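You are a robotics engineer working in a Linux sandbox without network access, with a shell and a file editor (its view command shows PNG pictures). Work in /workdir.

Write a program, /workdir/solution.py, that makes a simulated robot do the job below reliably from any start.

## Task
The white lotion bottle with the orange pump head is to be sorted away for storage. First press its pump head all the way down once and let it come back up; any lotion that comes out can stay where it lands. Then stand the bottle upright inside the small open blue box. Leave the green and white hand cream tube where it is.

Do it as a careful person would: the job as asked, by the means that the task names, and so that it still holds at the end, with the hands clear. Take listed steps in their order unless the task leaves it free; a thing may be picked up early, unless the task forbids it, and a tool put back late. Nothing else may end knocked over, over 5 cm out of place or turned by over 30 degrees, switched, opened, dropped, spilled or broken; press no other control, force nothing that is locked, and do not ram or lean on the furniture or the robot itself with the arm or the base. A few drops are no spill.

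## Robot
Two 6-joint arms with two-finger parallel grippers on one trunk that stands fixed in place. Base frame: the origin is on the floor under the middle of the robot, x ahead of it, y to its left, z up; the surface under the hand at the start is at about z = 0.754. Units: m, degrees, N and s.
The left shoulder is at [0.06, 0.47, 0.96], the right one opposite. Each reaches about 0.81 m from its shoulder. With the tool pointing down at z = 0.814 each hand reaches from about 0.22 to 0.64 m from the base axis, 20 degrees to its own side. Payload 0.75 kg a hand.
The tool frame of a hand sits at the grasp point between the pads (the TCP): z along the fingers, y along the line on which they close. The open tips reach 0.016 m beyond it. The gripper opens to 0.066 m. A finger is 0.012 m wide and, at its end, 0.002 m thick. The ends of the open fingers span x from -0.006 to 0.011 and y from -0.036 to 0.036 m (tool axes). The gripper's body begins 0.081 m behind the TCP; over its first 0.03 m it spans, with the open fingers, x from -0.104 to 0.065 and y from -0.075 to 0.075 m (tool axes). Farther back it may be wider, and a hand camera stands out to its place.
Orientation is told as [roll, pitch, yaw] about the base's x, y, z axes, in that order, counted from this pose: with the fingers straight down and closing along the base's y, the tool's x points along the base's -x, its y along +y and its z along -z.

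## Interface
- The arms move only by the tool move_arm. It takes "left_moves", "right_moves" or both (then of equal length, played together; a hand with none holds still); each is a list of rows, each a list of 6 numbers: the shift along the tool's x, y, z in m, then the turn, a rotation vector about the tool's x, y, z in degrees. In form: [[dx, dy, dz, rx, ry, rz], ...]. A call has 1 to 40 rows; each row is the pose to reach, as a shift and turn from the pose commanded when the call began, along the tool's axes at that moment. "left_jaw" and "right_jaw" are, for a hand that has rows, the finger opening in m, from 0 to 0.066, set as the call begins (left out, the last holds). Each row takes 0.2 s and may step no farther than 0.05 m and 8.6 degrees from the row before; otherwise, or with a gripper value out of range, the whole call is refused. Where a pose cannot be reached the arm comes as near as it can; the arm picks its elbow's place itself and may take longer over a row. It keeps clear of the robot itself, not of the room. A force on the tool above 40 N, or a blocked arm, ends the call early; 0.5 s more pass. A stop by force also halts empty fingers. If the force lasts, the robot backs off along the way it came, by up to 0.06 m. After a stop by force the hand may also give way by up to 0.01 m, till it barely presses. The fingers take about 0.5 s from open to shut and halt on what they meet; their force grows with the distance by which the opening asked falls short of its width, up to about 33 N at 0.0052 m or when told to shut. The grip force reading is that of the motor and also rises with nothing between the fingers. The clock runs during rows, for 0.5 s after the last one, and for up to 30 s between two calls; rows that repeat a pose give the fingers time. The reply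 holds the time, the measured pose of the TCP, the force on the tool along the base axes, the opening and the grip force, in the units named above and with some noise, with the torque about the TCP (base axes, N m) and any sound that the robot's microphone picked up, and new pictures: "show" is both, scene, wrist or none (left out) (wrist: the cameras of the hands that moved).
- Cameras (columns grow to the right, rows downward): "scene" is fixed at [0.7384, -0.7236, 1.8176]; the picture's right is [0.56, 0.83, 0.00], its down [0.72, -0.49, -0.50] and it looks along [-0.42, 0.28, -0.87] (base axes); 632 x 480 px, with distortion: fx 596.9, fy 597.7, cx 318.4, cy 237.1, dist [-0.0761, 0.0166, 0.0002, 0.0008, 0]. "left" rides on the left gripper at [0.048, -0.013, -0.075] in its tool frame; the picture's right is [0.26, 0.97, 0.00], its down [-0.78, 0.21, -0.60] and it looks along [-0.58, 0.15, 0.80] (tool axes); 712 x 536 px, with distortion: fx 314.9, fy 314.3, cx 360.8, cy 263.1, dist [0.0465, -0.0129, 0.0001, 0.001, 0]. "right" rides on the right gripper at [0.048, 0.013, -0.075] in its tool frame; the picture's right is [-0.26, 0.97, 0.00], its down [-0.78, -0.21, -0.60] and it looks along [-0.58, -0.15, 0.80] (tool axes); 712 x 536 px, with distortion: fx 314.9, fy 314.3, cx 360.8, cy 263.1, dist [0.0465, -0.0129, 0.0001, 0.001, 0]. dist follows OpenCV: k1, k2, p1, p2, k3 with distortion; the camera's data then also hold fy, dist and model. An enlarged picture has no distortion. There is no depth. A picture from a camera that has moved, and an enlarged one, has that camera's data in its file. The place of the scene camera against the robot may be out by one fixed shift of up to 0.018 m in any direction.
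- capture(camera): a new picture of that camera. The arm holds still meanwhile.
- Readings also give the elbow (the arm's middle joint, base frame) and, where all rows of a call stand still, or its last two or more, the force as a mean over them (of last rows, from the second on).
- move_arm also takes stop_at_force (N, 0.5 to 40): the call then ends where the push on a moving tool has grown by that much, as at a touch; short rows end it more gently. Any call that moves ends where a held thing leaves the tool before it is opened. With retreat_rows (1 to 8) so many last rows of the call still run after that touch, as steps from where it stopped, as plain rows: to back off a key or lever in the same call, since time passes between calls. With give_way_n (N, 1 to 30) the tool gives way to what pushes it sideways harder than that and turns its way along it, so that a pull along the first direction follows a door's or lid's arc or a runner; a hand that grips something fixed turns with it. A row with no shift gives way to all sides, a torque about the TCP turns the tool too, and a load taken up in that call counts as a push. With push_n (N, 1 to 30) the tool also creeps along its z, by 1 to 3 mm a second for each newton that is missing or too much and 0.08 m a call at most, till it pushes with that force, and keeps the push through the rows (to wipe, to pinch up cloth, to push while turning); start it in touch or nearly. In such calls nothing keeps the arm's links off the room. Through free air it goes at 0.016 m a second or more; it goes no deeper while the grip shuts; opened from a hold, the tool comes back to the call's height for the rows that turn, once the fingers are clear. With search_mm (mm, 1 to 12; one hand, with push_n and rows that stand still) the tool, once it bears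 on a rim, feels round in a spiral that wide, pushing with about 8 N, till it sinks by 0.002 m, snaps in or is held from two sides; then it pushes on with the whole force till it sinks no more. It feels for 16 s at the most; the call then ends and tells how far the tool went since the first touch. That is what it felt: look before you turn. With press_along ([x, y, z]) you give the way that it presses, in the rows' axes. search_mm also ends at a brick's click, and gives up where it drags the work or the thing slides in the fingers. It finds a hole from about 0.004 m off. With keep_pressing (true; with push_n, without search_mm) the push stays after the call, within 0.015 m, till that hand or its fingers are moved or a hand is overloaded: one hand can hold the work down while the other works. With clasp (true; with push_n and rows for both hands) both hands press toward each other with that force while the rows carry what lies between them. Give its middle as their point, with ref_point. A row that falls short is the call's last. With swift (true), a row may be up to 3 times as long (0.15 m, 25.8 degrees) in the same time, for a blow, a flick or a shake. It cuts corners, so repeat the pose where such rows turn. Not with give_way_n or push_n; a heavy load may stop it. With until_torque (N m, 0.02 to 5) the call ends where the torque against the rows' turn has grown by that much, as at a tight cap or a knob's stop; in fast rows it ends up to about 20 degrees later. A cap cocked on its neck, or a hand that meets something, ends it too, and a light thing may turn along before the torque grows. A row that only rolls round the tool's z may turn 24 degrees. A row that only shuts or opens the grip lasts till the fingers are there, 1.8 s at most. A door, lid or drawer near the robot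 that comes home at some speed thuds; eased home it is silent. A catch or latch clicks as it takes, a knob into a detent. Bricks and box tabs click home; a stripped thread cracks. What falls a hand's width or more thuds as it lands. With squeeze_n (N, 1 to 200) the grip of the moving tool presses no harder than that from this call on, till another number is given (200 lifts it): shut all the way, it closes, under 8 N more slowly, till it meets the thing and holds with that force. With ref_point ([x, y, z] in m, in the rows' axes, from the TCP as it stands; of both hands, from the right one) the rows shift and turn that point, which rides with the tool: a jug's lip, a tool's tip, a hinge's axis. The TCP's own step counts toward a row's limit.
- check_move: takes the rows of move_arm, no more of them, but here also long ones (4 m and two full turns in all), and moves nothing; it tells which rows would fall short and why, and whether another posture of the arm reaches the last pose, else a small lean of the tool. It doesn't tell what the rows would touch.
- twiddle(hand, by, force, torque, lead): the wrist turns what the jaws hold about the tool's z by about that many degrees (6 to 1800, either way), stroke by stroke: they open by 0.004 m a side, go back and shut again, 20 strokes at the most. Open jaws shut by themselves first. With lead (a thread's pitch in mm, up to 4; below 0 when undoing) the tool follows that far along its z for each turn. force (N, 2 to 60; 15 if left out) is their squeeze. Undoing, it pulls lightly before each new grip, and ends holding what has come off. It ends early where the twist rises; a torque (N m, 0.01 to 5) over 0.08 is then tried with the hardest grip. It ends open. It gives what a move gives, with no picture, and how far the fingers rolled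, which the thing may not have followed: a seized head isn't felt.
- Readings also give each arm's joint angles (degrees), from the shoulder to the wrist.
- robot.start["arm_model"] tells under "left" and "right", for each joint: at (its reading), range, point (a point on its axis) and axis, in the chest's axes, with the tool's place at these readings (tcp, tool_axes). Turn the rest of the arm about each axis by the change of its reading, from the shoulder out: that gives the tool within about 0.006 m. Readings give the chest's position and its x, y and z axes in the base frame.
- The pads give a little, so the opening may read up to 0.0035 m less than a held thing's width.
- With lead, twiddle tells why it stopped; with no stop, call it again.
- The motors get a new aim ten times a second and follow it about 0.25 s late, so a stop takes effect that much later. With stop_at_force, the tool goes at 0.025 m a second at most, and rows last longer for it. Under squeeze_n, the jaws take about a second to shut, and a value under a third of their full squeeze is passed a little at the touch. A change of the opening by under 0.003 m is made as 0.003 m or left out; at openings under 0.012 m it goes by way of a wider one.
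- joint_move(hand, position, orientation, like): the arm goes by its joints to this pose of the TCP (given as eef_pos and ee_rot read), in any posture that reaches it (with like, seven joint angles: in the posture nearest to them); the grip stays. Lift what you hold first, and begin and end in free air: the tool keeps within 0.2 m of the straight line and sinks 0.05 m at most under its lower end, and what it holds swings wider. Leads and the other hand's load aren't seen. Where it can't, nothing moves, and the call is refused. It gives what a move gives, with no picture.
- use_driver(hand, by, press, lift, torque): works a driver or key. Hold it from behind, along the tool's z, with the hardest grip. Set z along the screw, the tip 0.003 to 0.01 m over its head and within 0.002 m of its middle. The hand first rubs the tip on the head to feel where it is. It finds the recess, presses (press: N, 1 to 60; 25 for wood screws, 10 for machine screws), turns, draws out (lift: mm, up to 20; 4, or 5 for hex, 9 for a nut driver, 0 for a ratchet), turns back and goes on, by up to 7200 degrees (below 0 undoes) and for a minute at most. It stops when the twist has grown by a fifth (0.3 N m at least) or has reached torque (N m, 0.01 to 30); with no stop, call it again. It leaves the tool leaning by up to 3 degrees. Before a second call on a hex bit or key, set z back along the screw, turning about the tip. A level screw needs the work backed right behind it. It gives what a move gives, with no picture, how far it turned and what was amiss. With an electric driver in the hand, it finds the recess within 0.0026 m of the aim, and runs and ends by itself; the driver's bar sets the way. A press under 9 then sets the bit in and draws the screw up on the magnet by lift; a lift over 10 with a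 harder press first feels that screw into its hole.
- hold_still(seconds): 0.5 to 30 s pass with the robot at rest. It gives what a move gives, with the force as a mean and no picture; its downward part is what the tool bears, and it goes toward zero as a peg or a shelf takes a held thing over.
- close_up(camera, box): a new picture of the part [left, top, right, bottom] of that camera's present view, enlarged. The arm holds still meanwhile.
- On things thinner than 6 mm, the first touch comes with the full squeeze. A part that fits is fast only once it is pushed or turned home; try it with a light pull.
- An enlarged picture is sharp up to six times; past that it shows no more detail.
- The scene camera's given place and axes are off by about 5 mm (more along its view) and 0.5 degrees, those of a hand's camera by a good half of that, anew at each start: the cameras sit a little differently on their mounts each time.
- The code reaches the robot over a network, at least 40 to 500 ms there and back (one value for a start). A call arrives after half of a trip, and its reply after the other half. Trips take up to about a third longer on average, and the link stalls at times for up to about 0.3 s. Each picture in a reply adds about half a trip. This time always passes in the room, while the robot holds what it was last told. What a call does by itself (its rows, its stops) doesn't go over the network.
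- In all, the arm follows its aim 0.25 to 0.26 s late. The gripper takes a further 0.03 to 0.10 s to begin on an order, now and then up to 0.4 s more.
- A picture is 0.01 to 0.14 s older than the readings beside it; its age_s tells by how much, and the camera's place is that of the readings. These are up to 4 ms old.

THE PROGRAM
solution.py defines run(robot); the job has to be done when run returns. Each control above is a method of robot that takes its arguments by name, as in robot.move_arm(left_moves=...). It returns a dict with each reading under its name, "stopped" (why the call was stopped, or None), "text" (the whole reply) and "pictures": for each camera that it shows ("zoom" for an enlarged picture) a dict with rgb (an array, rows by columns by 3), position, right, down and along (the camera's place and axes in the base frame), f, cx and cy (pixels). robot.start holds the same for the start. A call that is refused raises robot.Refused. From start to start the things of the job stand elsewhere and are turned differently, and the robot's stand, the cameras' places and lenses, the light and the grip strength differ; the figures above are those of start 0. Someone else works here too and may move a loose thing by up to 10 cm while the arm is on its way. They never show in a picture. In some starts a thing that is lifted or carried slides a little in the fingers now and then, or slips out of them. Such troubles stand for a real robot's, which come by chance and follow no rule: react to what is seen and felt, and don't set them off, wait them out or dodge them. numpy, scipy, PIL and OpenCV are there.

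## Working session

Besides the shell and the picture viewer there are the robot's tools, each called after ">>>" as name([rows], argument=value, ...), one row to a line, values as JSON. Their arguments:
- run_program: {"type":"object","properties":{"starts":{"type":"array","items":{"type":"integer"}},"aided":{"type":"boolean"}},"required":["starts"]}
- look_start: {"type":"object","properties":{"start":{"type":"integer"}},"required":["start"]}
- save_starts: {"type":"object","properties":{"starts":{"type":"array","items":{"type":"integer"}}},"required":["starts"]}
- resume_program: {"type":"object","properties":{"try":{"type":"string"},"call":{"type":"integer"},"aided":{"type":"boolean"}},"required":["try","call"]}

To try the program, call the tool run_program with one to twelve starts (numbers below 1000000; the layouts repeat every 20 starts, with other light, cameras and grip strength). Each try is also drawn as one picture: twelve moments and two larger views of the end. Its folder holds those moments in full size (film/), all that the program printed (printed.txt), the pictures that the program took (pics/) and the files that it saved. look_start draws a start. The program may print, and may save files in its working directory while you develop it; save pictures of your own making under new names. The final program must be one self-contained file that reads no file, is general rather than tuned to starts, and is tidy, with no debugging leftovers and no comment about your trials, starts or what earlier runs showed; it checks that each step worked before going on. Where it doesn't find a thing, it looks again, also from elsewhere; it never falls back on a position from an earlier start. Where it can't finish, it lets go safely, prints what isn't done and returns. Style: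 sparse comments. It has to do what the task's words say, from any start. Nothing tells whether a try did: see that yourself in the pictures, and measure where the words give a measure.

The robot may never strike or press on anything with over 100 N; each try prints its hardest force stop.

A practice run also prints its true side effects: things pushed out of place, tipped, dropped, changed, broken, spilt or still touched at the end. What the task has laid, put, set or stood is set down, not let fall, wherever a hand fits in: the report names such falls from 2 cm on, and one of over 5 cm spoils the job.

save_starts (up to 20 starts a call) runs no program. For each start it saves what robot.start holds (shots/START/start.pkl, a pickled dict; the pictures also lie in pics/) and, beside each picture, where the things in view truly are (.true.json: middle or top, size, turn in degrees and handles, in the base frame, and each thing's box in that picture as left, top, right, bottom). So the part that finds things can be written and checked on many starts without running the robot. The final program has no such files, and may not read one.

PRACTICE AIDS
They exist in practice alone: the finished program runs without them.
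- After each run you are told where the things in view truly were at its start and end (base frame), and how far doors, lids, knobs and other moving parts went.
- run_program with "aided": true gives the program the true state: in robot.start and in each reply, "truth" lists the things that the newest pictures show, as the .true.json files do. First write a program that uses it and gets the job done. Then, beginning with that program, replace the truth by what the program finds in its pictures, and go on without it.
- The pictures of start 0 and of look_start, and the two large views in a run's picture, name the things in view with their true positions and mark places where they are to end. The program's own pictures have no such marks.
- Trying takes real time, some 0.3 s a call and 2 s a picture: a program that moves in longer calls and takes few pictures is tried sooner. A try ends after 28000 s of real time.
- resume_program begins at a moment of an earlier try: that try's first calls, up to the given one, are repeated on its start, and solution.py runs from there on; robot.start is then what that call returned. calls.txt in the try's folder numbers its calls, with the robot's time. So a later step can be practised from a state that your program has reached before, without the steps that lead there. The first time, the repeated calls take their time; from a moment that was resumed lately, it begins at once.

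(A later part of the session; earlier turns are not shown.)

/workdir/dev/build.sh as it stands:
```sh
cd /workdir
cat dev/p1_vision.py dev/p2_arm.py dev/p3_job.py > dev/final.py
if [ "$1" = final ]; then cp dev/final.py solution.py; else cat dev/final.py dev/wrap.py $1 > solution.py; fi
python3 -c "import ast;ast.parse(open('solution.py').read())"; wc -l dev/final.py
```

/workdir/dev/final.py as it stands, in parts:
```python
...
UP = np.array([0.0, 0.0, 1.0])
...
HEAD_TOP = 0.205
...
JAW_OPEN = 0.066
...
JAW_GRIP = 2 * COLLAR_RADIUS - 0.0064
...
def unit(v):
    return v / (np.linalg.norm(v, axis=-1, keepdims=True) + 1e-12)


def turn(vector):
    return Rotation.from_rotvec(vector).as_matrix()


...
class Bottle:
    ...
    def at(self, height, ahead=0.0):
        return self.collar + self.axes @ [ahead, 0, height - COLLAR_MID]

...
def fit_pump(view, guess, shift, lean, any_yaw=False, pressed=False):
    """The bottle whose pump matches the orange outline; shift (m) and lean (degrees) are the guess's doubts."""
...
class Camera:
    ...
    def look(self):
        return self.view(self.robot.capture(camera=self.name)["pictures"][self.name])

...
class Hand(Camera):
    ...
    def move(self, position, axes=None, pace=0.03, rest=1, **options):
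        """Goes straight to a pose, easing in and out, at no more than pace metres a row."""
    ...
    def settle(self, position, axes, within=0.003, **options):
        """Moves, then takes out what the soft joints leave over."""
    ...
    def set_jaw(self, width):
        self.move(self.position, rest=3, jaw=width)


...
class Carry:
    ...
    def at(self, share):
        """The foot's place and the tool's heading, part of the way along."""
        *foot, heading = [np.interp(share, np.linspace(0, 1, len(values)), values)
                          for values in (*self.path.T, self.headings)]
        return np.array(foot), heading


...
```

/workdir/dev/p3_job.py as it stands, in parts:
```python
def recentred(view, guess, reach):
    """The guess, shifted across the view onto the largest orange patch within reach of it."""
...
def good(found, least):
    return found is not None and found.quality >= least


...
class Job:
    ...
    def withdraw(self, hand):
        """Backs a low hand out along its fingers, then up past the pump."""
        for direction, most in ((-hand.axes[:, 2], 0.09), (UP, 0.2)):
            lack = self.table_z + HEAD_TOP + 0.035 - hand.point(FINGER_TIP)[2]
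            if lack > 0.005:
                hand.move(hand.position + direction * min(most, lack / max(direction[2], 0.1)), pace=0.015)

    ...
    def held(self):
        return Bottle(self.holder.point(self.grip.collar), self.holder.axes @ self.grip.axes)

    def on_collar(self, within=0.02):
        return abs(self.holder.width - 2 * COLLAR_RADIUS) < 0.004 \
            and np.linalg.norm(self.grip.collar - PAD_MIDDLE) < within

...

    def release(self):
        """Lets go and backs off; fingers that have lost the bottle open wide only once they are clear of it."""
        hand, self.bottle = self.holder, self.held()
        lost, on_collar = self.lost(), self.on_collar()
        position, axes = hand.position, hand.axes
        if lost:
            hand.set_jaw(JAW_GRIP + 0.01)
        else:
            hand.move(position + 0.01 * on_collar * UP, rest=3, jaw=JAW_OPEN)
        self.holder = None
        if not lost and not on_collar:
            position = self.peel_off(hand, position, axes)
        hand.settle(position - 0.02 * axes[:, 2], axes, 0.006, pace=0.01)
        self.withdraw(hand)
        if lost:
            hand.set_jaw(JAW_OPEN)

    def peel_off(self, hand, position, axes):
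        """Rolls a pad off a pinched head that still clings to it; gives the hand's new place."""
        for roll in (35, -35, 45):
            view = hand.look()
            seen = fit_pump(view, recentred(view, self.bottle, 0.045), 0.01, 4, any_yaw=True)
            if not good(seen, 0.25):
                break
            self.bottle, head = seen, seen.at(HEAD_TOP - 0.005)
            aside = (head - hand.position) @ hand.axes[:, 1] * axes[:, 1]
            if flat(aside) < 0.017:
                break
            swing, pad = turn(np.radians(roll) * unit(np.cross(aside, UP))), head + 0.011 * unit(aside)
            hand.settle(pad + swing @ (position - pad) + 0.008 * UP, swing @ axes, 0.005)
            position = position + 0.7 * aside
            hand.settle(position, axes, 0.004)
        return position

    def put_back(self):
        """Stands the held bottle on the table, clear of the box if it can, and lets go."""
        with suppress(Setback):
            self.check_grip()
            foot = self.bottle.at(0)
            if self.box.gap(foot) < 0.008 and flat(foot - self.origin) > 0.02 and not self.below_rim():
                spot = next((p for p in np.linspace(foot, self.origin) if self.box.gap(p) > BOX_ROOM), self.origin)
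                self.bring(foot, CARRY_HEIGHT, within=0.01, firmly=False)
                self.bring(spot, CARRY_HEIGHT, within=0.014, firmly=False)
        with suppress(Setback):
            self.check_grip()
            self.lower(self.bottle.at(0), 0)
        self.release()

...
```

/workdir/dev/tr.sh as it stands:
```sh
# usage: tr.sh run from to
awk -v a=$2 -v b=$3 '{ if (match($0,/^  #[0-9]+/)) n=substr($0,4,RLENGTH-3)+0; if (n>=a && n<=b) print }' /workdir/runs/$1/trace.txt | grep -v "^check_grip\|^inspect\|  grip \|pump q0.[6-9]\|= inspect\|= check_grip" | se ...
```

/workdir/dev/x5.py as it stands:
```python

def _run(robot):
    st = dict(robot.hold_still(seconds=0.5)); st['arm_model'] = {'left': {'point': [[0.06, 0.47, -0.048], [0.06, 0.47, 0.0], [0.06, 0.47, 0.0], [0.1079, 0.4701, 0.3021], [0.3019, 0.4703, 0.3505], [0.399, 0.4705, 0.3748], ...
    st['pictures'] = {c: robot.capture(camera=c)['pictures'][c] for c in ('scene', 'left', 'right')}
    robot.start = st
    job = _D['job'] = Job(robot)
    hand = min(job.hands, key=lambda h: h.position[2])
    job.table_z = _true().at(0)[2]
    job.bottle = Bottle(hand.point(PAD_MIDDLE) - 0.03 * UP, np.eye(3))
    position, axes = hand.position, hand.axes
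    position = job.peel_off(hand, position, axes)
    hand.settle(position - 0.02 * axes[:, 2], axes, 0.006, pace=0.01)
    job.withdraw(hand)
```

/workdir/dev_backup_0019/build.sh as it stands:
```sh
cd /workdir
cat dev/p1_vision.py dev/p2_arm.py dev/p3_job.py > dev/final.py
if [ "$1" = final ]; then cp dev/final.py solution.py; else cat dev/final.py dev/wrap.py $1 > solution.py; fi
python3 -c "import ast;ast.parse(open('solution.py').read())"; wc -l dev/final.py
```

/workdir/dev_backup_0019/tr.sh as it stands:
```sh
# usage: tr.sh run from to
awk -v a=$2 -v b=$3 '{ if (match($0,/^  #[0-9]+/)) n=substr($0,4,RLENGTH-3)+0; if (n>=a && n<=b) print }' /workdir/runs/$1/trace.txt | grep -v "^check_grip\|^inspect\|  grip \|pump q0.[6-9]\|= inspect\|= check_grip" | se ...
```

```bash
cd /workdir && for d in $(ls -d runs/* | tail -2); do echo $d; sed 's/  */ /g' $d/trace.txt | cut -c1-190; done
```

```text
runs/038_start389
 #5 pump q0.93 [450.5 168.2 913.9] lean 5.2 sunk 0.0 err [ -8.9 -11.8 5.1]
 #6 74.5 l 9 [449.4 178.3 944.5] [-50.5 -37.2 41.2] F [ 7.8 -9.7 -6.4] w 0.0657 0.0 j-117,22 | [468.7 154.4 908.2] lean 0.6 sunk -0.0
 #7 75.7 l 3 [447. 179.6 940.4] [-49.7 -36.4 40.9] F [ 6.5 -8.5 -5.6] w 0.0657 0.6 j-116,21 | [468. 155. 907.8] lean 0.0 sunk 1.1
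 #8 76.4 l 2 [447. 179.6 940.4] [-49.7 -36.4 40.9] F [ 6.8 -8.1 -6.7] w 0.0657 0.7 j-116,21 | [468. 155. 907.8] lean 0.0 sunk 1.1
 #9 77.3 l 2 [446.8 179.9 940. ] [-49.8 -36.4 40.8] F [ 8.8 -10. -2.3] w 0.0657 0.3 j-117,21 | [467.4 155. 907.9] lean 0.2 sunk 1.3
 #10 79.6 l 9 [446.7 179.7 959.5] [ -7.7 -49.9 11.6] F [-5.7 9.9 6.7] w 0.0657 0.1 j-63,44 | [468. 155. 907.8] lean 0.0 sunk 6.2
 #11 80.8 l 3 [447.5 176.6 955.2] [ -7. -49.6 10.8] F [-5.3 9.2 12.1] w 0.0657 0.0 j-63,44 | [468. 155. 907.5] lean 0.0 sunk 10.6
 #12 81.8 l 2 [448.7 175.5 953. ] [ -6.2 -49.4 10.1] F [-7. 9.5 15.4] w 0.0657 0.3 j-63,44 | [468. 155. 907.7] lean 0.0 sunk 13.0
 #13 82.7 l 2 [448.4 175.9 952.8] [ -6.1 -49.7 10.5] F [-2.1 5.5 22.7] w 0.0657 0.6 j-63,44 | [468. 155. 907.7] lean 0.0 sunk 13.0
 #14 pump q0.60 [473.9 143.3 904.1] lean 19.8 sunk 0.0 err [ 5.9 -11.7 -3.7]
 #15 85.6 l 9 [448.5 166.5 969.5] [ 44.9 -39.8 -27.5] F [-3.5 7.9 18.9] w 0.0642 0.2 j-60,75 | [464.5 158.5 908.7] lean 1.6 sunk 13.0
 #16 86.6 l 2 [447.7 165.6 970.1] [ 44.8 -38.7 -26.8] F [-5.5 9.6 15. ] w 0.0642 0.1 j-59,76 | [463.4 157.5 908.7] lean 1.8 sunk 12.9
 #17 87.6 l 2 [448.1 166.1 970.1] [ 44.7 -38.7 -26.6] F [ 4.1 -8.2 15.7] w 0.0642 0.0 j-59,76 | [463.9 158.5 908.7] lean 1.8 sunk 13.0
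 #18 88.5 l 2 [448.3 165.9 971. ] [ 43.8 -39.3 -25.8] F [ 6.6 -12.4 14.4] w 0.0646 0.0 j-59,76 | [464.5 157.5 908.6] lean 1.6 sunk 11.8
 #19 90.9 l 9 [440.3 158.8 914.6] [ -0.9 -45.3 6.3] F [ 9. -14.7 -4.4] w 0.0657 0.1 j-58,45 | [468. 155. 907.7] lean 0.0 sunk -0.0
 #20 92.2 l 4 [444.8 158. 934.2] [ -3.6 -47.7 8.3] F [ 0.7 -3. -7.3] w 0.0657 0.2 j-60,46 | [468. 155. 907.7] lean 0.0 sunk -0.0
 #21 93.2 l 2 [446.6 157.5 941.4] [ -4. -48.7 8.2] F [-0.1 -0.3 -8.4] w 0.0657 0.0 j-61,46 | [468. 155. 907.7] lean 0.0 sunk -0.0
 #22 pump q0.94 [459. 143.5 912.8] lean 3.4 sunk 0.0 err [ -9. -11.5 5.1]
 #23 95.0 l 5 [435.9 153.6 958.4] [ -4.8 -48.9 9. ] F [ 1.6 0.8 -9.3] w 0.0657 0.0 j-60,48 | [468. 155. 907.7] lean 0.0 sunk -0.0
 #24 97.2 l 8 [ 391.1 148.9 1002.8] [ -5.9 -49.6 10. ] F [ 9.3 -12.3 -2.2] w 0.0657 0.1 j-56,56 | [468. 155. 907.7] lean 0.0 sunk -0.0
mount [array([-1.1, 0.4, -0.8]), array([-5.2, -0.5, -0.7])] twist [array([0., 0., 0.]), array([0., 0., 0.])]
runs/039_start119
 #5 pump q0.97 [ 252.3 -1057.9 924.7] lean 2.8 sunk 0.0 err [-2.7 -2.3 -3.5]
 #6 852.4 r 9 [ 265.1 -1054.8 964.1] [-36.1 -29.4 -51.9] F [-3.5 2.5 3.3] w 0.066 0.0 j-42,51 | [ 248. -1058. 927.2] lean 0.0 sunk -0.0
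 #7 853.9 r 3 [ 264.2 -1051.4 950.2] [-35.9 -27.6 -52.1] F [-1.5 2.8 3.4] w 0.066 0.1 j-42,52 | [ 248. -1058. 927.2] lean 0.0 sunk -0.0
 #8 856.7 r 9 [ 256.2 -1049.8 934.1] [ 4.4 -29.8 -72.6] F [-0.9 9.4 -6.1] w 0.066 0.1 j6,48 | [ 248. -1058. 927.2] lean 0.0 sunk -0.0
 #9 858.2 r 3 [ 255.2 -1051.2 939.8] [ 4.6 -30.4 -72.7] F [ 0.7 -1.3 -8.3] w 0.066 0.2 j6,48 | [ 248. -1058. 927.2] lean 0.0 sunk -0.0
 #10 859.8 r 3 [ 255.5 -1053.4 952.9] [ 4.7 -31.9 -72.6] F [ 1.3 -1.4 -7.1] w 0.066 0.1 j7,48 | [ 248. -1058. 927.2] lean 0.0 sunk -0.0
 #11 pump q0.97 [ 245. -1061.4 924.2] lean 4.7 sunk 0.0 err [-3. -3.4 -3. ]
 #12 862.6 r 5 [ 252.6 -1047.3 979.6] [ 4.6 -33.4 -72.9] F [ 6.9 -22.9 0.8] w 0.066 0.1 j6,48 | [ 248. -1058. 927.2] lean 0.0 sunk -0.0
 #13 863.9 r 2 [ 251.2 -1043.9 974.3] [ 4.6 -32.6 -72.9] F [ 6.7 -19. -0.1] w 0.066 0.2 j6,48 | [ 248. -1058. 927.2] lean 0.0 sunk -0.0
 #14 866.3 r 7 [ 239.3 -1018.8 1020. ] [ 4.7 -32.8 -72.9] F [ 7.1 -21. 2.1] w 0.066 0.3 j6,52 | [ 248. -1058. 927.2] lean 0.0 sunk -0.0
mount [array([-3.3, 1. , -0.4]), array([ 2.2, -2. , -4.5])] twist [array([0., 0., 0.]), array([0., 0., 0.])]
```

```bash
cd /workdir && python3 - <<'E'
p='dev/p3_job.py'; s=open(p).read()
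old=s[s.index("    def release(self):"):s.index("    def put_back(self")]
new='''    def release(self):
        """Lets go and backs off; fingers that have lost the bottle open wide only once they are clear of it."""
        hand, self.bottle = self.holder, self.held()
        position, axes, lost = hand.position, hand.axes, self.lost()
        if lost:
            hand.set_jaw(JAW_GRIP + 0.01)
        elif self.on_collar():
            hand.move(position + 0.01 * UP, rest=3, jaw=JAW_OPEN)
        else:
            hand.set_jaw(JAW_OPEN)
            self.peel_off(hand)
            position, axes = hand.position, hand.axes
        self.holder = None
        hand.settle(position - 0.02 * axes[:, 2], axes, 0.006, pace=0.01)
        self.withdraw(hand)
        if lost:
            hand.set_jaw(JAW_OPEN)

    def peel_off(self, hand):
        """A pinched head can cling to an opening finger; rolling the pad up over it frees it."""
        for _ in range(2):
            view = hand.look()
            seen = fit_pump(view, recentred(view, self.bottle, 0.045), 0.01, 4, any_yaw=True)
            if not good(seen, 0.25):
                return
            self.bottle, head = seen, seen.at(HEAD_TOP - 0.005)
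            aside = (head - hand.position) @ hand.axes[:, 1] * hand.axes[:, 1]
            if np.linalg.norm(aside) < JAW_OPEN / 4:
                return
            swing, pad = turn(np.radians(33) * unit(np.cross(aside, UP))), head + 0.011 * unit(aside)
            hand.move(pad + swing @ (hand.position - pad) + 0.008 * UP, swing @ hand.axes)
            hand.move(hand.position + 0.014 * swing @ unit(aside))

'''
s=s.replace(old,new)
open(p,'w').write(s)
s=open('dev/x5.py').read()
s=s.replace("""    position, axes = hand.position, hand.axes
    position = job.peel_off(hand, position, axes)
""","""    job.peel_off(hand)
    position, axes = hand.position, hand.axes
""")
open('dev/x5.py','w').write(s)
E
sh dev/build.sh dev/x5.py
```

```text
1260 dev/final.py
```

>>> resume_program(try="runs/031_start389", call=84, aided=true)

```text
start 389: the program ran to its end; ended at 82 s after 13 calls; force stops 0; side effects: none; picture: runs/040_start389/film.png
truly, at the start (base frame, m): body lotion pump bottle pump middle [0.446, 0.204, 0.941], slid to -0.0 (shut 0.0, open 0.013); body lotion pump bottle middle [0.456, 0.204, 0.831], turned 5.0 degrees; card box top [0.463, -0.057, 0.747], turned 87.0 degrees; hand cream tube middle [0.311, 0.217, 0.813], turned -46.0 degrees; gift box middle [0.463, -0.057, 0.769], turned 87.0 degrees
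truly, at the end (base frame, m): body lotion pump bottle pump middle [0.458, 0.153, 0.941], slid to -0.0 (shut 0.0, open 0.013); body lotion pump bottle middle [0.468, 0.152, 0.831], turned -1.0 degrees; card box top [0.463, -0.057, 0.747], turned 87.0 degrees; hand cream tube middle [0.311, 0.217, 0.813], turned -46.0 degrees; gift box middle [0.463, -0.057, 0.769], turned 87.0 degrees
truly, parts that move: body lotion pump bottle pump slides from 0 (shut) to 13 (open) mm: -0 at the start, -0 to -0 on the way, -0 at the end
maxF 15 cpu 1 presses 0 presslean 0.0 lean 0.0 later sunk 0.0 rim None final [  5.  209.   -4.3]
```

>>> resume_program(try="runs/028_start119", call=649, aided=true)

```text
start 119: the program ran to its end; ended at 861 s after 11 calls; force stops 0; side effects: none; picture: runs/041_start119/film.png
truly, at the start (base frame, m): body lotion pump bottle pump middle [0.389, -0.761, 0.957], slid to -0.0 (shut 0.0, open 0.013); body lotion pump bottle middle [0.392, -0.77, 0.847], turned -71.0 degrees; card box top [0.28, -1.045, 0.762], turned 56.0 degrees
truly, at the end (base frame, m): body lotion pump bottle pump middle [0.246, -1.049, 0.961], slid to -0.0 (shut 0.0, open 0.013); body lotion pump bottle middle [0.247, -1.059, 0.851], turned -80.0 degrees; card box top [0.27, -1.054, 0.762], turned 58.0 degrees; binder clip middle [0.441, -1.152, 1.156], turned -49.0 degrees; gift box middle [0.27, -1.054, 0.784], turned 58.0 degrees; glue stick middle [0.374, -1.204, 1.197], turned 141.0 degrees; muscle gel tube middle [0.437, -1.254, 1.204], turned 141.0 degrees; bandage roll middle [0.543, -1.233, 1.171]; oil dropper bottle middle [0.492, -1.298, 1.188], turned 149.0 degrees
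truly, parts that move: body lotion pump bottle pump slides from 0 (shut) to 13 (open) mm: -0 at the start, -0 to -0 on the way, -0 at the end
maxF 25 cpu 1 presses 0 presslean 0.0 lean 0.0 later sunk 0.0 rim [-23.  -5.] final [-23.   -5.    0.2]
```

```bash
cd /workdir && for d in $(ls -d runs/* | tail -2); do echo $d; sed 's/  */ /g' $d/trace.txt | cut -c1-190; done
```

```text
runs/040_start389
 #5 pump q0.93 [450.5 168.2 913.8] lean 5.2 sunk 0.0 err [ -8.9 -11.8 5.1]
 #6 74.5 l 9 [448.9 178.9 943.4] [-49.9 -37.6 40.6] F [ 8.3 -9.5 -7.3] w 0.0657 0.0 j-117,21 | [468. 153. 908.2] lean 0.0 sunk -0.0
 #7 75.5 l 2 [448.6 172. 948.6] [-49.5 -37.3 40.7] F [-1.4 1.9 -6.3] w 0.0657 0.0 j-110,21 | [468. 152. 907.7] lean 0.0 sunk -0.0
 #8 pump q0.97 [453. 143.1 909.9] lean 3.5 sunk 0.0 err [-15. -8.9 2.1]
 #9 76.7 l 9 [450. 168.2 952.4] [-52. -36.1 42.1] F [ 5.2 -6.6 -3.6] w 0.0657 0.0 j-115,21 | [468. 152. 907.7] lean 0.0 sunk -0.0
 #10 77.7 l 2 [450.1 166.8 958. ] [-51. -36. 41.8] F [ 0.4 -0.5 -8.4] w 0.0657 0.1 j-108,21 | [468. 152. 907.7] lean 0.0 sunk -0.0
 #11 79.2 l 5 [436. 169.4 974.2] [-51.9 -35.9 42. ] F [11. -8.3 -4.4] w 0.0657 0.0 j-103,21 | [468. 152. 907.7] lean 0.0 sunk -0.0
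 #12 80.2 l 2 [435. 172.9 970.7] [-51.6 -35.9 42.3] F [ 9.6 -9.1 -2.8] w 0.0657 0.0 j-104,21 | [468. 152. 907.7] lean 0.0 sunk -0.0
 #13 82.0 l 6 [396.6 188.8 995.9] [-51.7 -36.2 42.3] F [11.2 -9.6 -2.6] w 0.0657 0.0 j-92,24 | [468. 152. 907.7] lean 0.0 sunk -0.0
mount [array([-1.1, 0.4, -0.8]), array([-5.2, -0.5, -0.7])] twist [array([0., 0., 0.]), array([0., 0., 0.])]
runs/041_start119
 #5 pump q0.97 [ 252.3 -1057.9 924.7] lean 2.8 sunk 0.0 err [-2.7 -2.3 -3.5]
 #6 852.3 r 9 [ 265.2 -1053.9 963.5] [-34. -29.6 -52.8] F [-2.9 1.8 3.5] w 0.066 0.0 j-39,51 | [ 247. -1059. 927.2] lean 0.0 sunk -0.0
 #7 853.7 r 2 [ 255.9 -1056.6 962.2] [-34. -28.8 -52.8] F [0. 3.4 1. ] w 0.066 0.1 j-39,51 | [ 247. -1059. 927.2] lean 0.0 sunk -0.0
 #8 pump q0.97 [ 247.3 -1058.4 916.9] lean 4.6 sunk 0.0 err [ 0.3 0.6 -10.3]
 #9 856.3 r 4 [ 258.5 -1046.1 960.4] [-33.9 -27.4 -52.7] F [ 10.4 -22.3 -2.2] w 0.066 0.0 j-39,52 | [ 247. -1059. 927.2] lean 0.0 sunk -0.0
 #10 857.9 r 3 [ 259.8 -1043.7 971.8] [-33.9 -28.3 -52.9] F [ 8.8 -19.5 -1.6] w 0.066 0.0 j-39,52 | [ 247. -1059. 927.2] lean 0.0 sunk -0.0
 #11 860.4 r 8 [ 273.8 -1003.2 1020.5] [-34.2 -28.7 -52.6] F [ 10.5 -20. 0.2] w 0.066 0.0 j-39,57 | [ 247. -1059. 927.2] lean 0.0 sunk -0.0
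mount [array([-3.3, 1. , -0.4]), array([ 2.1, -2. , -4.5])] twist [array([0., 0., 0.]), array([0., 0., 0.])]
```

```bash
cd /workdir && sh dev/build.sh
```

```text
1260 dev/final.py
```

>>> run_program(starts=[389,242,46,63,5303,9707,19616,117,119,52,3], aided=true)

```text
start 389: the program ran to its end; ended at 109 s after 133 calls; force stops 0; side effects: none; picture: runs/042_start389/film.png
truly, at the start (base frame, m): body lotion pump bottle pump middle [0.446, 0.204, 0.941], slid to -0.0 (shut 0.0, open 0.013); body lotion pump bottle middle [0.456, 0.204, 0.831], turned 5.0 degrees; card box top [0.463, -0.057, 0.747], turned 87.0 degrees; hand cream tube middle [0.311, 0.217, 0.813], turned -46.0 degrees; gift box middle [0.463, -0.057, 0.769], turned 87.0 degrees
truly, at the end (base frame, m): body lotion pump bottle pump middle [0.457, -0.051, 0.945], slid to -0.0 (shut 0.0, open 0.013); body lotion pump bottle middle [0.465, -0.056, 0.835], turned -34.0 degrees; card box top [0.463, -0.057, 0.747], turned 87.0 degrees; hand cream tube middle [0.311, 0.217, 0.813], turned -46.0 degrees
truly, parts that move: body lotion pump bottle pump slides from 0 (shut) to 13 (open) mm: -0 at the start, -0 to 13 on the way, -0 at the end; binder clip jaw turns from 0 (shut) to 40 (open) degrees: -0 at the start, -0 to -0 on the way, -0 at the end
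maxF 31 cpu 11 presses 1 presslean 1.6 lean 3.0 later sunk 0.0 rim [3.9 0.9] final [ 2.   1.  -0.3]

start 242: the program ran to its end; ended at 170 s after 178 calls; force stops 0; side effects: none; picture: runs/042_start242/film.png
truly, at the start (base frame, m): body lotion pump bottle pump middle [0.456, 0.13, 0.943], slid to -0.0 (shut 0.0, open 0.013); body lotion pump bottle middle [0.449, 0.137, 0.834], turned 134.0 degrees; card box top [0.548, -0.131, 0.749], turned -77.0 degrees; hand cream tube middle [0.311, 0.255, 0.815], turned -51.0 degrees; gift box middle [0.548, -0.131, 0.771], turned -77.0 degrees
truly, at the end (base frame, m): body lotion pump bottle pump middle [0.554, -0.138, 0.947], slid to -0.0 (shut 0.0, open 0.013); body lotion pump bottle middle [0.548, -0.13, 0.838], turned 126.0 degrees; card box top [0.548, -0.131, 0.749], turned -77.0 degrees; hand cream tube middle [0.311, 0.255, 0.815], turned -51.0 degrees
truly, parts that move: body lotion pump bottle pump slides from 0 (shut) to 13 (open) mm: -0 at the start, -0 to 13 on the way, -0 at the end; binder clip jaw turns from 0 (shut) to 40 (open) degrees: -0 at the start, -0 to -0 on the way, -0 at the end
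maxF 34 cpu 13 presses 1 presslean 1.7 lean 2.3 later sunk 0.0 rim [2.7 0.1] final [0.  1.  0.2]

start 46: the program ran to its end; ended at 261 s after 204 calls; force stops 0; side effects: none; picture: runs/042_start46/film.png
truly, at the start (base frame, m): body lotion pump bottle pump middle [0.387, 0.109, 0.952], slid to -0.0 (shut 0.0, open 0.013); body lotion pump bottle middle [0.395, 0.115, 0.842], turned 40.0 degrees; card box top [0.495, -0.061, 0.758], turned -11.0 degrees; hand cream tube middle [0.27, 0.118, 0.824], turned -45.0 degrees; gift box middle [0.495, -0.061, 0.78], turned -11.0 degrees
truly, at the end (base frame, m): body lotion pump bottle pump middle [0.492, -0.069, 0.956], slid to -0.0 (shut 0.0, open 0.013); body lotion pump bottle middle [0.498, -0.061, 0.846], turned 53.0 degrees; card box top [0.495, -0.061, 0.758], turned -11.0 degrees; hand cream tube middle [0.27, 0.118, 0.824], turned -45.0 degrees
truly, parts that move: body lotion pump bottle pump slides from 0 (shut) to 13 (open) mm: -0 at the start, -0 to 13 on the way, -0 at the end; binder clip jaw turns from 0 (shut) to 40 (open) degrees: -0 at the start, -0 to -0 on the way, -0 at the end
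Trying again: the bottle has slid in the fingers
Trying again: the bottle has slid in the fingers
maxF 31 cpu 13 presses 1 presslean 1.6 lean 2.4 later sunk 0.0 rim [3.  0.3] final [ 3.   0.  -0.3]

start 63: the program ran to its end; ended at 113 s after 131 calls; force stops 0; side effects: none; picture: runs/042_start63/film.png
truly, at the start (base frame, m): body lotion pump bottle pump middle [0.411, 0.098, 0.953], slid to -0.0 (shut 0.0, open 0.013); body lotion pump bottle middle [0.415, 0.089, 0.843], turned -65.0 degrees; card box top [0.577, 0.01, 0.758], turned -128.0 degrees; hand cream tube middle [0.279, 0.253, 0.824], turned -44.0 degrees
truly, at the end (base frame, m): body lotion pump bottle pump middle [0.571, 0.014, 0.957], slid to -0.0 (shut 0.0, open 0.013); body lotion pump bottle middle [0.578, 0.007, 0.847], turned -46.0 degrees; hand cream tube middle [0.279, 0.253, 0.824], turned -44.0 degrees
truly, parts that move: body lotion pump bottle pump slides from 0 (shut) to 13 (open) mm: -0 at the start, -0 to 13 on the way, -0 at the end; binder clip jaw turns from 0 (shut) to 40 (open) degrees: -0 at the start, -0 to -0 on the way, -0 at the end
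maxF 33 cpu 10 presses 1 presslean 1.7 lean 4.0 later sunk 0.0 rim [-0.1 -1.1] final [ 1.  -3.   0.2]

start 5303: the program ran to its end; ended at 83 s after 97 calls; force stops 1, the hardest at 40 N; side effects: none; picture: runs/042_start5303/film.png
truly, at the start (base frame, m): body lotion pump bottle pump middle [0.26, -0.222, 0.955], slid to -0.0 (shut 0.0, open 0.013); body lotion pump bottle middle [0.257, -0.232, 0.845], turned -110.0 degrees; card box top [0.315, -0.402, 0.761], turned -173.0 degrees; binder clip middle [0.562, -0.544, 1.155], turned -9.0 degrees; binder clip jaw middle [0.56, -0.551, 1.163], turned to -0.0 degrees (shut 0.0, open 40.0); gift box middle [0.315, -0.402, 0.783], turned -173.0 degrees
truly, at the end (base frame, m): body lotion pump bottle pump middle [0.324, -0.398, 0.959], slid to -0.0 (shut 0.0, open 0.013); body lotion pump bottle middle [0.315, -0.402, 0.849], turned -155.0 degrees; binder clip middle [0.562, -0.544, 1.155], turned -9.0 degrees; binder clip jaw middle [0.56, -0.551, 1.163], turned to -0.0 degrees (shut 0.0, open 40.0); gift box middle [0.315, -0.402, 0.783], turned -173.0 degrees; hand cream tube middle [0.277, -0.019, 0.827], turned -89.0 degrees
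truly, parts that move: body lotion pump bottle pump slides from 0 (shut) to 13 (open) mm: -0 at the start, -0 to 13 on the way, -0 at the end; binder clip jaw turns from 0 (shut) to 40 (open) degrees: -0 at the start, -0 to -0 on the way, -0 at the end
maxF 35 cpu 8 presses 1 presslean 1.0 lean 1.4 later sunk 0.0 rim [1.8 0.9] final [ 0.   0.  -0.3]

start 9707: the program ran to its end; ended at 216 s after 184 calls; force stops 0; side effects: none; picture: runs/042_start9707/film.png
truly, at the start (base frame, m): body lotion pump bottle pump middle [0.432, 0.136, 0.953], slid to -0.0 (shut 0.0, open 0.013); body lotion pump bottle middle [0.432, 0.146, 0.843], turned 90.0 degrees; card box top [0.63, -0.065, 0.759], turned -162.0 degrees; hand cream tube middle [0.412, 0.291, 0.825], turned -44.0 degrees
truly, at the end (base frame, m): body lotion pump bottle pump middle [0.633, -0.075, 0.957], slid to -0.0 (shut 0.0, open 0.013); body lotion pump bottle middle [0.628, -0.066, 0.847], turned 117.0 degrees; hand cream tube middle [0.412, 0.291, 0.825], turned -44.0 degrees
truly, parts that move: body lotion pump bottle pump slides from 0 (shut) to 13 (open) mm: -0 at the start, -0 to 13 on the way, -0 at the end; binder clip jaw turns from 0 (shut) to 40 (open) degrees: -0 at the start, -0 to -0 on the way, -0 at the end
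Trying again: the bottle slipped out of the fingers
Trying again: the bottle slipped out of the fingers
maxF 32 cpu 14 presses 1 presslean 1.6 lean 3.0 later sunk 0.0 rim [-1.1 -0.1] final [-2.  -1.  -0.3]

start 19616: the program ran to its end; ended at 283 s after 215 calls; force stops 0; side effects: lotion tipped; lotion on the floor; picture: runs/042_start19616/film.png
truly, at the start (base frame, m): body lotion pump bottle pump middle [0.466, -0.014, 0.946], slid to -0.0 (shut 0.0, open 0.013); body lotion pump bottle middle [0.475, -0.013, 0.836], turned 10.0 degrees; card box top [0.621, -0.194, 0.751], turned 102.0 degrees; hand cream tube middle [0.314, 0.111, 0.817], turned -45.0 degrees
truly, at the end (base frame, m): body lotion pump bottle pump middle [0.278, -0.4, 0.042], slid to -0.0 (shut 0.0, open 0.013); body lotion pump bottle middle [0.194, -0.471, 0.033], turned -52.0 degrees; card box top [0.621, -0.194, 0.751], turned 102.0 degrees
truly, parts that move: body lotion pump bottle pump slides from 0 (shut) to 13 (open) mm: -0 at the start, -0 to 13 on the way, -0 at the end; binder clip jaw turns from 0 (shut) to 40 (open) degrees: -0 at the start, -0 to -0 on the way, -0 at the end
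Trying again: the bottle slipped out of the fingers
Trying again: the bottle has moved
Trying again: the bottle has moved
Trying again: the box is out of reach with this grip
Stopping: no upright bottle is to be seen
Not done: the bottle doesn't stand in the blue box.
maxF 35 cpu 15 presses 1 presslean 1.1 lean 90.0 later sunk 0.0 rim None final [-497.2 -331.2 -718. ]

start 117: the program ran to its end; ended at 121 s after 109 calls; force stops 0; side effects: none; picture: runs/042_start117/film.png
truly, at the start (base frame, m): body lotion pump bottle pump middle [0.426, 0.274, 0.944], slid to -0.0 (shut 0.0, open 0.013); body lotion pump bottle middle [0.416, 0.272, 0.835], turned -170.0 degrees; card box top [0.399, 0.102, 0.75], turned -118.0 degrees; hand cream tube middle [0.232, 0.336, 0.816], turned -44.0 degrees
truly, at the end (base frame, m): body lotion pump bottle pump middle [0.41, 0.097, 0.948], slid to -0.0 (shut 0.0, open 0.013); body lotion pump bottle middle [0.401, 0.098, 0.839], turned 171.0 degrees; card box top [0.399, 0.102, 0.75], turned -118.0 degrees; hand cream tube middle [0.232, 0.336, 0.816], turned -44.0 degrees; gift box middle [0.399, 0.102, 0.772], turned -118.0 degrees
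truly, parts that move: body lotion pump bottle pump slides from 0 (shut) to 13 (open) mm: -0 at the start, -0 to 13 on the way, -0 at the end
maxF 34 cpu 9 presses 1 presslean 1.6 lean 2.4 later sunk 0.0 rim [ 2.1 -3. ] final [ 2.  -4.   0.2]

start 119: the program ran to its end; ended at 174 s after 129 calls; force stops 0; side effects: none; picture: runs/042_start119/film.png
truly, at the start (base frame, m): body lotion pump bottle pump middle [0.389, -0.761, 0.957], slid to -0.0 (shut 0.0, open 0.013); body lotion pump bottle middle [0.392, -0.77, 0.847], turned -71.0 degrees; card box top [0.28, -1.045, 0.762], turned 56.0 degrees
truly, at the end (base frame, m): body lotion pump bottle pump middle [0.284, -1.037, 0.961], slid to -0.0 (shut 0.0, open 0.013); body lotion pump bottle middle [0.283, -1.047, 0.851], turned -92.0 degrees; card box top [0.28, -1.045, 0.762], turned 56.0 degrees
truly, parts that move: body lotion pump bottle pump slides from 0 (shut) to 13 (open) mm: -0 at the start, -0 to 13 on the way, -0 at the end; binder clip jaw turns from 0 (shut) to 40 (open) degrees: -0 at the start, -0 to -0 on the way, -0 at the end
maxF 32 cpu 13 presses 1 presslean 1.7 lean 3.0 later sunk 0.0 rim [-0.9 -3.5] final [ 3.  -2.   0.2]

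start 52: the program ran to its end; ended at 233 s after 207 calls; force stops 0; side effects: none; picture: runs/042_start52/film.png
truly, at the start (base frame, m): body lotion pump bottle pump middle [0.436, 0.23, 0.94], slid to -0.0 (shut 0.0, open 0.013); body lotion pump bottle middle [0.426, 0.232, 0.83], turned 169.0 degrees; card box top [0.468, -0.115, 0.746], turned -44.0 degrees; white plastic pouch middle [0.266, 0.616, 0.748]; gift box middle [0.468, -0.115, 0.768], turned -44.0 degrees; clear tape middle [0.308, 0.564, 0.751]
truly, at the end (base frame, m): body lotion pump bottle pump middle [0.479, -0.122, 0.944], slid to -0.0 (shut 0.0, open 0.013); body lotion pump bottle middle [0.47, -0.118, 0.834], turned 157.0 degrees; card box top [0.468, -0.115, 0.746], turned -44.0 degrees; hand cream tube middle [0.283, 0.289, 0.812], turned -50.0 degrees
truly, parts that move: body lotion pump bottle pump slides from 0 (shut) to 13 (open) mm: -0 at the start, -0 to 13 on the way, -0 at the end
Trying again: the bottle has slid in the fingers
Trying again: the bottle slipped out of the fingers
maxF 35 cpu 15 presses 1 presslean 1.8 lean 4.0 later sunk 0.0 rim [ 1.5 -2.4] final [ 2.  -3.  -0.3]

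start 3: the program ran to its end; ended at 180 s after 164 calls; force stops 0; side effects: none; picture: runs/042_start3/film.png
truly, at the start (base frame, m): body lotion pump bottle pump middle [0.411, 0.098, 0.951], slid to -0.0 (shut 0.0, open 0.013); body lotion pump bottle middle [0.415, 0.089, 0.841], turned -65.0 degrees; card box top [0.577, 0.01, 0.756], turned -128.0 degrees; clear tape middle [0.268, 0.721, 0.761]; white plastic pouch middle [0.221, 0.768, 0.759]
truly, at the end (base frame, m): body lotion pump bottle pump middle [0.57, 0.016, 0.955], slid to -0.0 (shut 0.0, open 0.013); body lotion pump bottle middle [0.577, 0.008, 0.845], turned -47.0 degrees; card box top [0.577, 0.01, 0.756], turned -128.0 degrees; hand cream tube middle [0.279, 0.253, 0.822], turned -44.0 degrees
truly, parts that move: body lotion pump bottle pump slides from 0 (shut) to 13 (open) mm: -0 at the start, -0 to 13 on the way, -0 at the end; binder clip jaw turns from 0 (shut) to 40 (open) degrees: -0 at the start, -0 to -0 on the way, -0 at the end
Trying again: the bottle slipped out of the fingers
Trying again: the bottle has moved
maxF 35 cpu 12 presses 1 presslean 1.2 lean 4.4 later sunk 0.0 rim [-0.9 -3.5] final [ 0.  -2.   0.2]
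```

View /workdir/runs/042_start19616/film.png

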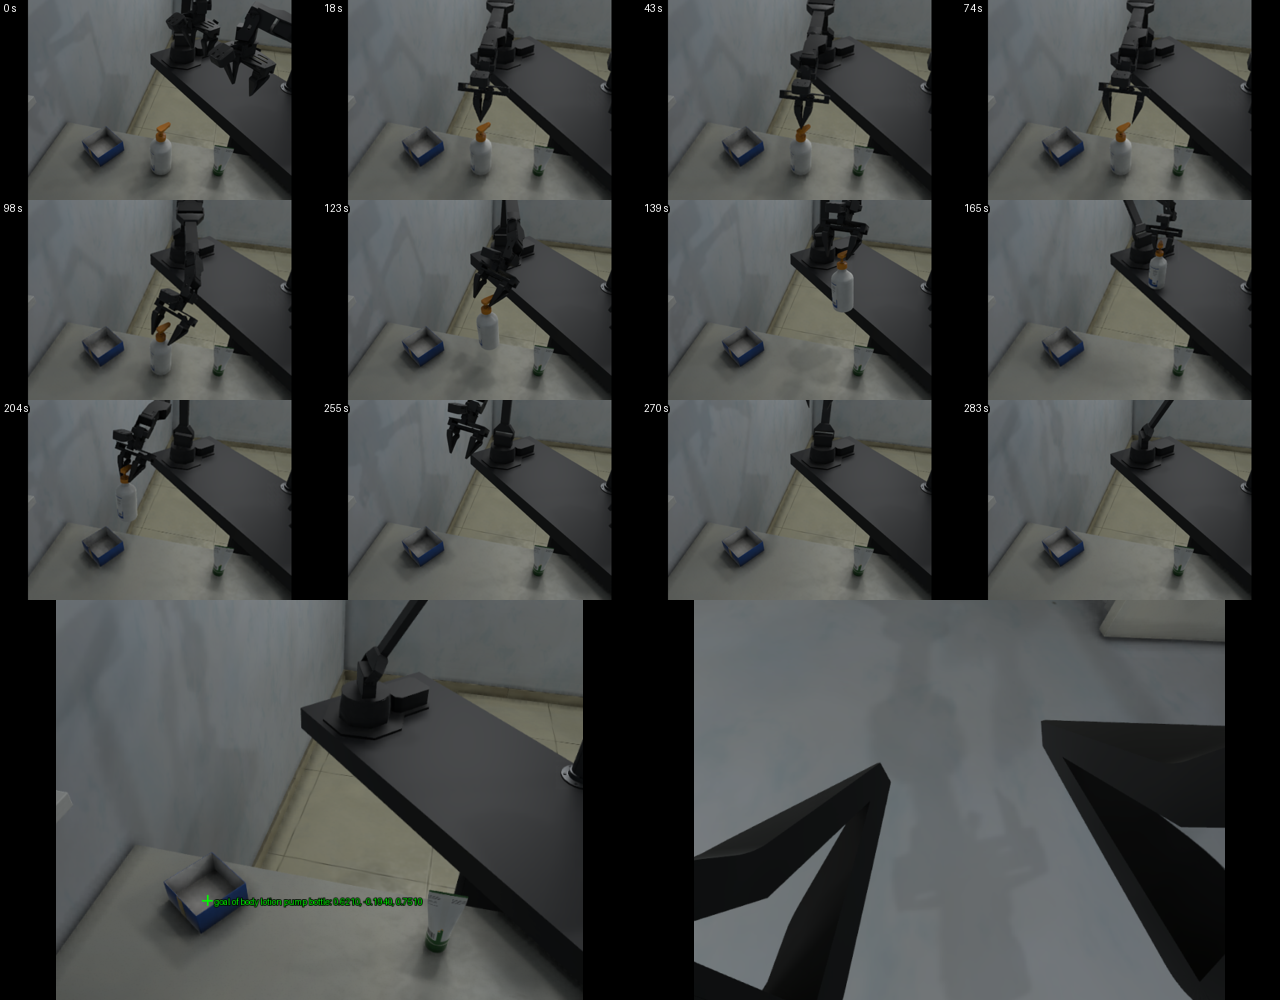

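```bash
cd /workdir && grep -n "^take\|^!!\|^put_back\|^enter_box" runs/042_start19616/trace.txt; sh dev/tr.sh 042_start19616 150 200
```

```text
78:take right tilt 50 heads [17.9  6.3] cost 1.3
127:!! check_grip Setback('the bottle slipped out of the fingers')
128:!! bring Setback('the bottle slipped out of the fingers')
129:!! carry Setback('the bottle slipped out of the fingers')
130:!! store_bottle Setback('the bottle slipped out of the fingers')
131:put_back
133:!! check_grip Setback('the bottle slipped out of the fingers')
135:!! check_grip Setback('the bottle slipped out of the fingers')
152:take right tilt 40 heads [28.8 26.6] cost 0.7
156:!! inspect Setback('the bottle has moved')
157:!! take Setback('the bottle has moved')
158:!! store_bottle Setback('the bottle has moved')
168:take right tilt 40 heads [23.9  6.3] cost 0.5
172:!! inspect Setback('the bottle has moved')
173:!! take Setback('the bottle has moved')
174:!! store_bottle Setback('the bottle has moved')
187:take right tilt 35 heads [40.  26.3] cost 3.2
297:enter_box 
304:!! enter_box Setback('the box is out of reach with this grip')
305:!! carry Setback('the box is out of reach with this grip')
306:!! store_bottle Setback('the box is out of reach with this grip')
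307:put_back
365:!! find_bottle GiveUp('no upright bottle is to be seen')
locate_box 
 #152 box q0.33 [ 645.8 -116.3 839.9] from [ 75.2 43.8 151.2] err [24.8 77.7] relerr [31.2 76.3]
 = locate_box collar err [0.9 2.6 2.7] foot err [-6.4 1.4 2.4] FUSED [31.2 76.3]
bring 
 #153 197.5 r 6 [ 439.9 -216.4 1034.6] [ -3.2 -38.9 24.1] F [-12.9 -8.5 -7.8] w 0.0322 20.7 j-20,40 fb [-167.5 -21.1 108.4] | [ 445.1 -216.7 1024.2] lean 3.0
locate_box 
 #156 box q0.33 [ 645.8 -115.3 839.9] from [ 75.2 43.9 151.1] err [24.8 78.7] relerr [33.3 79.5]
 = locate_box collar err [0.3 2.8 1.4] foot err [-8.5 -0.8 1.2] FUSED [33.3 79.5]
bring 
 #157 202.0 r 6 [ 489.5 -208.6 1034.4] [ -2.1 -39.1 23.8] F [-14.6 -8.5 -7.7] w 0.0322 20.9 j-14,40 fb [-117.5 -10.4 109.5] | [ 495.1 -209. 1025.2] lean 3.3
enter_box 
locate_box 
 #160 box q0.33 [ 645.2 -114.3 839.9] from [ 75.1 44. 151.2] err [24.2 79.7] relerr [33.9 79.7]
 #161 pump q0.49 [ 507.6 -205.6 1052. ] lean 1.2 sunk 0.0 err [11.8 3.4 26.8]
 #162 box q0.25 [510.2 -60.5 839.9] from [ 18.7 30.3 115. ] err [-110.8 133.5] relerr [-101.9 133.5]
 = locate_box collar err [-1. 3.2 0.8] foot err [-8.9 0. 0.6] FUSED [33.1 79.7]
!! enter_box Setback('the box is out of reach with this grip')
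!! carry Setback('the box is out of reach with this grip')
!! store_bottle Setback('the box is out of reach with this grip')
put_back
lower 
 #165 209.2 r 3 [ 491.9 -206.5 1024.8] [ -1.9 -39.9 23.9] F [0.6 2.2 4.5] w 0.0322 20.7 j-15,38 fb [-113.4 -8.3 99.5] | [ 498.5 -207.6 1015.2] lean 3.7
 #166 210.7 r 3 [ 490.7 -208.5 1011.8] [ -1.9 -39.7 23.9] F [-6. -2.8 -3.5] w 0.0322 20.9 j-15,35 fb [-115.5 -10.3 86.5] | [ 497.1 -209.6 1002.2] lean 3.4
 #167 212.2 r 3 [ 490.8 -211. 1009. ] [ -2.7 -39.5 24.2] F [ 1.4 -0.1 3.5] w 0.0322 20.8 j-16,35 fb [-115.5 -15.3 83.5] | [ 497.1 -212.3 999.2] lean 3.1
 #168 213.8 r 3 [ 489.1 -209.6 1003.7] [ -2.2 -39.1 23.9] F [0.5 1.7 3.8] w 0.0322 20.7 j-16,35 fb [-118.4 -13.1 78.4] | [ 495.7 -210.9 994.2] lean 2.7
 #169 215.3 r 3 [ 488.3 -208.7 997.9] [ -1.8 -39.3 23.4] F [1.6 0.9 3.7] w 0.0322 20.0 j-17,34 fb [-118.7 -11.4 73. ] | [ 494.7 -210. 988.7] lean 3.1
 #170 216.9 r 3 [ 488.1 -208.5 993. ] [ -2.4 -39.4 24. ] F [1.1 1.3 4.2] w 0.0322 21.0 j-18,33 fb [-118.7 -12.2 67.9] | [ 494.7 -209.9 983.7] lean 3.0
 #171 218.4 r 3 [ 488.5 -207.6 987.1] [ -2.4 -39.4 24.2] F [0.9 0.3 3.4] w 0.0322 20.3 j-18,32 fb [-117.6 -12.3 62. ] | [ 495.1 -209.3 977.7] lean 3.1
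 #172 220.0 r 3 [ 488.9 -207.1 982.9] [ -2.4 -39.5 24.3] F [1.4 1.1 3.6] w 0.0322 20.7 j-18,31 fb [-117.6 -11.2 58. ] | [ 495.1 -208.9 973.7] lean 3.2
 #173 221.5 r 3 [ 488.2 -208.9 978. ] [ -2. -39. 23.9] F [0.5 1.7 3. ] w 0.0322 20.9 j-18,30 fb [-119.4 -12.4 52.9] | [ 494.7 -211. 968.7] lean 2.9
 #174 223.1 r 3 [ 488.8 -208.4 973.2] [ -1.9 -39. 24. ] F [0.5 2.5 3.7] w 0.0322 21.0 j-18,30 fb [-118.4 -11.4 48.4] | [ 495.7 -210. 964.2] lean 2.9
 #175 224.6 r 3 [ 489.7 -209. 968.6] [ -2.2 -39.6 24.1] F [0.9 1.3 4.2] w 0.0322 20.7 j-19,28 fb [-116.5 -12.4 43.5] | [ 496.1 -211. 959.2] lean 3.3
 #176 226.2 r 3 [ 488.6 -209.9 962.9] [ -2.2 -39.5 23.9] F [1.6 0.9 3.1] w 0.0322 20.8 j-20,27 fb [-117.7 -14.2 37.9] | [ 495.7 -211.9 953.7] lean 3.0
 #177 227.7 r 3 [ 489.8 -209.9 958.2] [ -2.2 -39.5 23.9] F [1.7 0.9 4.3] w 0.0322 20.7 j-21,26 fb [-116.5 -14.1 33.5] | [ 496.1 -211.9 949.2] lean 3.2
 #178 229.3 r 3 [ 489.2 -208.3 953.6] [ -1.8 -39.1 23.6] F [0.9 1.3 2.6] w 0.0322 21.0 j-20,26 fb [-118.4 -12.4 28.4] | [ 495.7 -211. 944.2] lean 2.9
 #179 230.8 r 3 [ 489.3 -209. 949.4] [ -2.4 -39.3 23.7] F [ 1.7 -0.3 3.6] w 0.0322 19.8 j-22,26 fb [-116.5 -14.3 24.5] | [ 496.1 -211.3 940.2] lean 3.1
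 #180 232.3 r 3 [ 488.6 -207.5 943.1] [ -2.4 -39.2 23.7] F [2.4 0.9 4.1] w 0.0322 20.9 j-24,25 fb [-117.7 -13.3 17.9] | [ 495.7 -210.3 933.7] lean 2.9
 #181 233.9 r 3 [ 487.1 -206.9 938.3] [ -1.6 -39.3 23.6] F [0.9 3.4 2.8] w 0.0322 20.8 j-23,23 fb [-120.4 -10.4 13.4] | [ 493.7 -209. 929.2] lean 2.9
 #182 235.4 r 3 [ 488.7 -208. 934. ] [ -2.3 -39.4 24. ] F [1.1 1.8 3.7] w 0.0322 20.7 j-25,23 fb [-117.7 -13.2 8.9] | [ 495.7 -210.9 924.7] lean 3.0
 #183 237.0 r 3 [ 489.9 -208.7 928.3] [ -2.2 -39.5 23.9] F [0.7 2.3 3.5] w 0.0317 19.4 j-26,22 fb [-130.6 -18.9 -2.6] | [ 497.3 -211.3 913.2] lean 2.4
 #184 238.5 r 3 [ 490.4 -208.5 928. ] [ -2.3 -39.8 24.6] F [-4. -1.4 5.2] w 0.0317 19.8 j-25,21 fb [-129.5 -18.9 -2.6] | [ 497.7 -211.3 913.2] lean 2.2
 #185 240.1 r 3 [ 491.6 -208. 928.2] [ -2.1 -40.4 24.5] F [-2.4 -0.3 7. ] w 0.0317 19.6 j-26,20 fb [-128.6 -19. -2.6] | [ 499.3 -210.8 913.2] lean 2.5
 #186 241.6 r 3 [ 491.2 -207.7 928. ] [ -1.8 -40.3 24.3] F [-2.5 -1.5 10.1] w 0.0317 19.9 j-25,20 fb [-129.6 -19.7 -2.6] | [ 498.3 -210.7 913.2] lean 2.6
release
 #188 244.1 r 4 [ 486.6 -212. 919.1] [ -2.2 -37.8 23.8] F [-4.3 -2.5 -3. ] w 0.0658 0.1 j-24,22 ['heard: thud, thud', 'foot-box [-497.2 -331.2 -718. ] | [ 254.4 -424.3 33
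 #189 246.0 r 5 [ 482. -211.1 936.7] [ -1.8 -39.2 24.4] F [13.1 7.6 -6.5] w 0.0658 0.0 j-22,22 | [ 254.4 -424.3 33. ] lean 90.0
 #190 247.4 r 2 [ 479.8 -212.4 942.5] [ -2.1 -40. 24.4] F [15.3 8.1 -4.7] w 0.0658 0.1 j-24,22 | [ 254.4 -424.3 33. ] lean 90.0
 #191 250.3 r 10 [ 429.1 -233.3 1015.9] [ -2.1 -40.5 24.3] F [13.5 9.6 -1.2] w 0.0658 0.0 j-19,33 | [ 254.4 -424.3 33. ] lean 90.0
 #192 253.1 r 9 [ 427. -234.5 1088.9] [ -2.3 -39.5 24.5] F [ 0.6 0.2 -9.2] w 0.0658 0.0 j-14,48 | [ 254.4 -424.3 33. ] lean 90.0
 #193 254.4 r 2 [ 423.2 -237. 1095.7] [ -2.4 -39.6 24.7] F [ 1. 1.6 -9. ] w 0.0658 0.1 j-14,49 | [ 254.4 -424.3 33. ] lean 90.0
find_bottle
stand_by right 
 #195 258.0 r 10 [ 243.7 -357.8 1201.1] [ -1.1 -24.9 31.5] F [ 1.7 3.5 -8.9] w 0.0658 0.1 j-2,94 | [ 254.4 -424.3 33. ] lean 90.0
stand_by left 
 #198 261.3 l 5 [ 236.5 293.8 1200.6] [ 1.1 -27.3 -44.4] F [ -6.1 4.2 -12.2] w 0.066 0.1 j-2,89 | [ 254.4 -424.3 33. ] lean 90.0
stand_by right 
```

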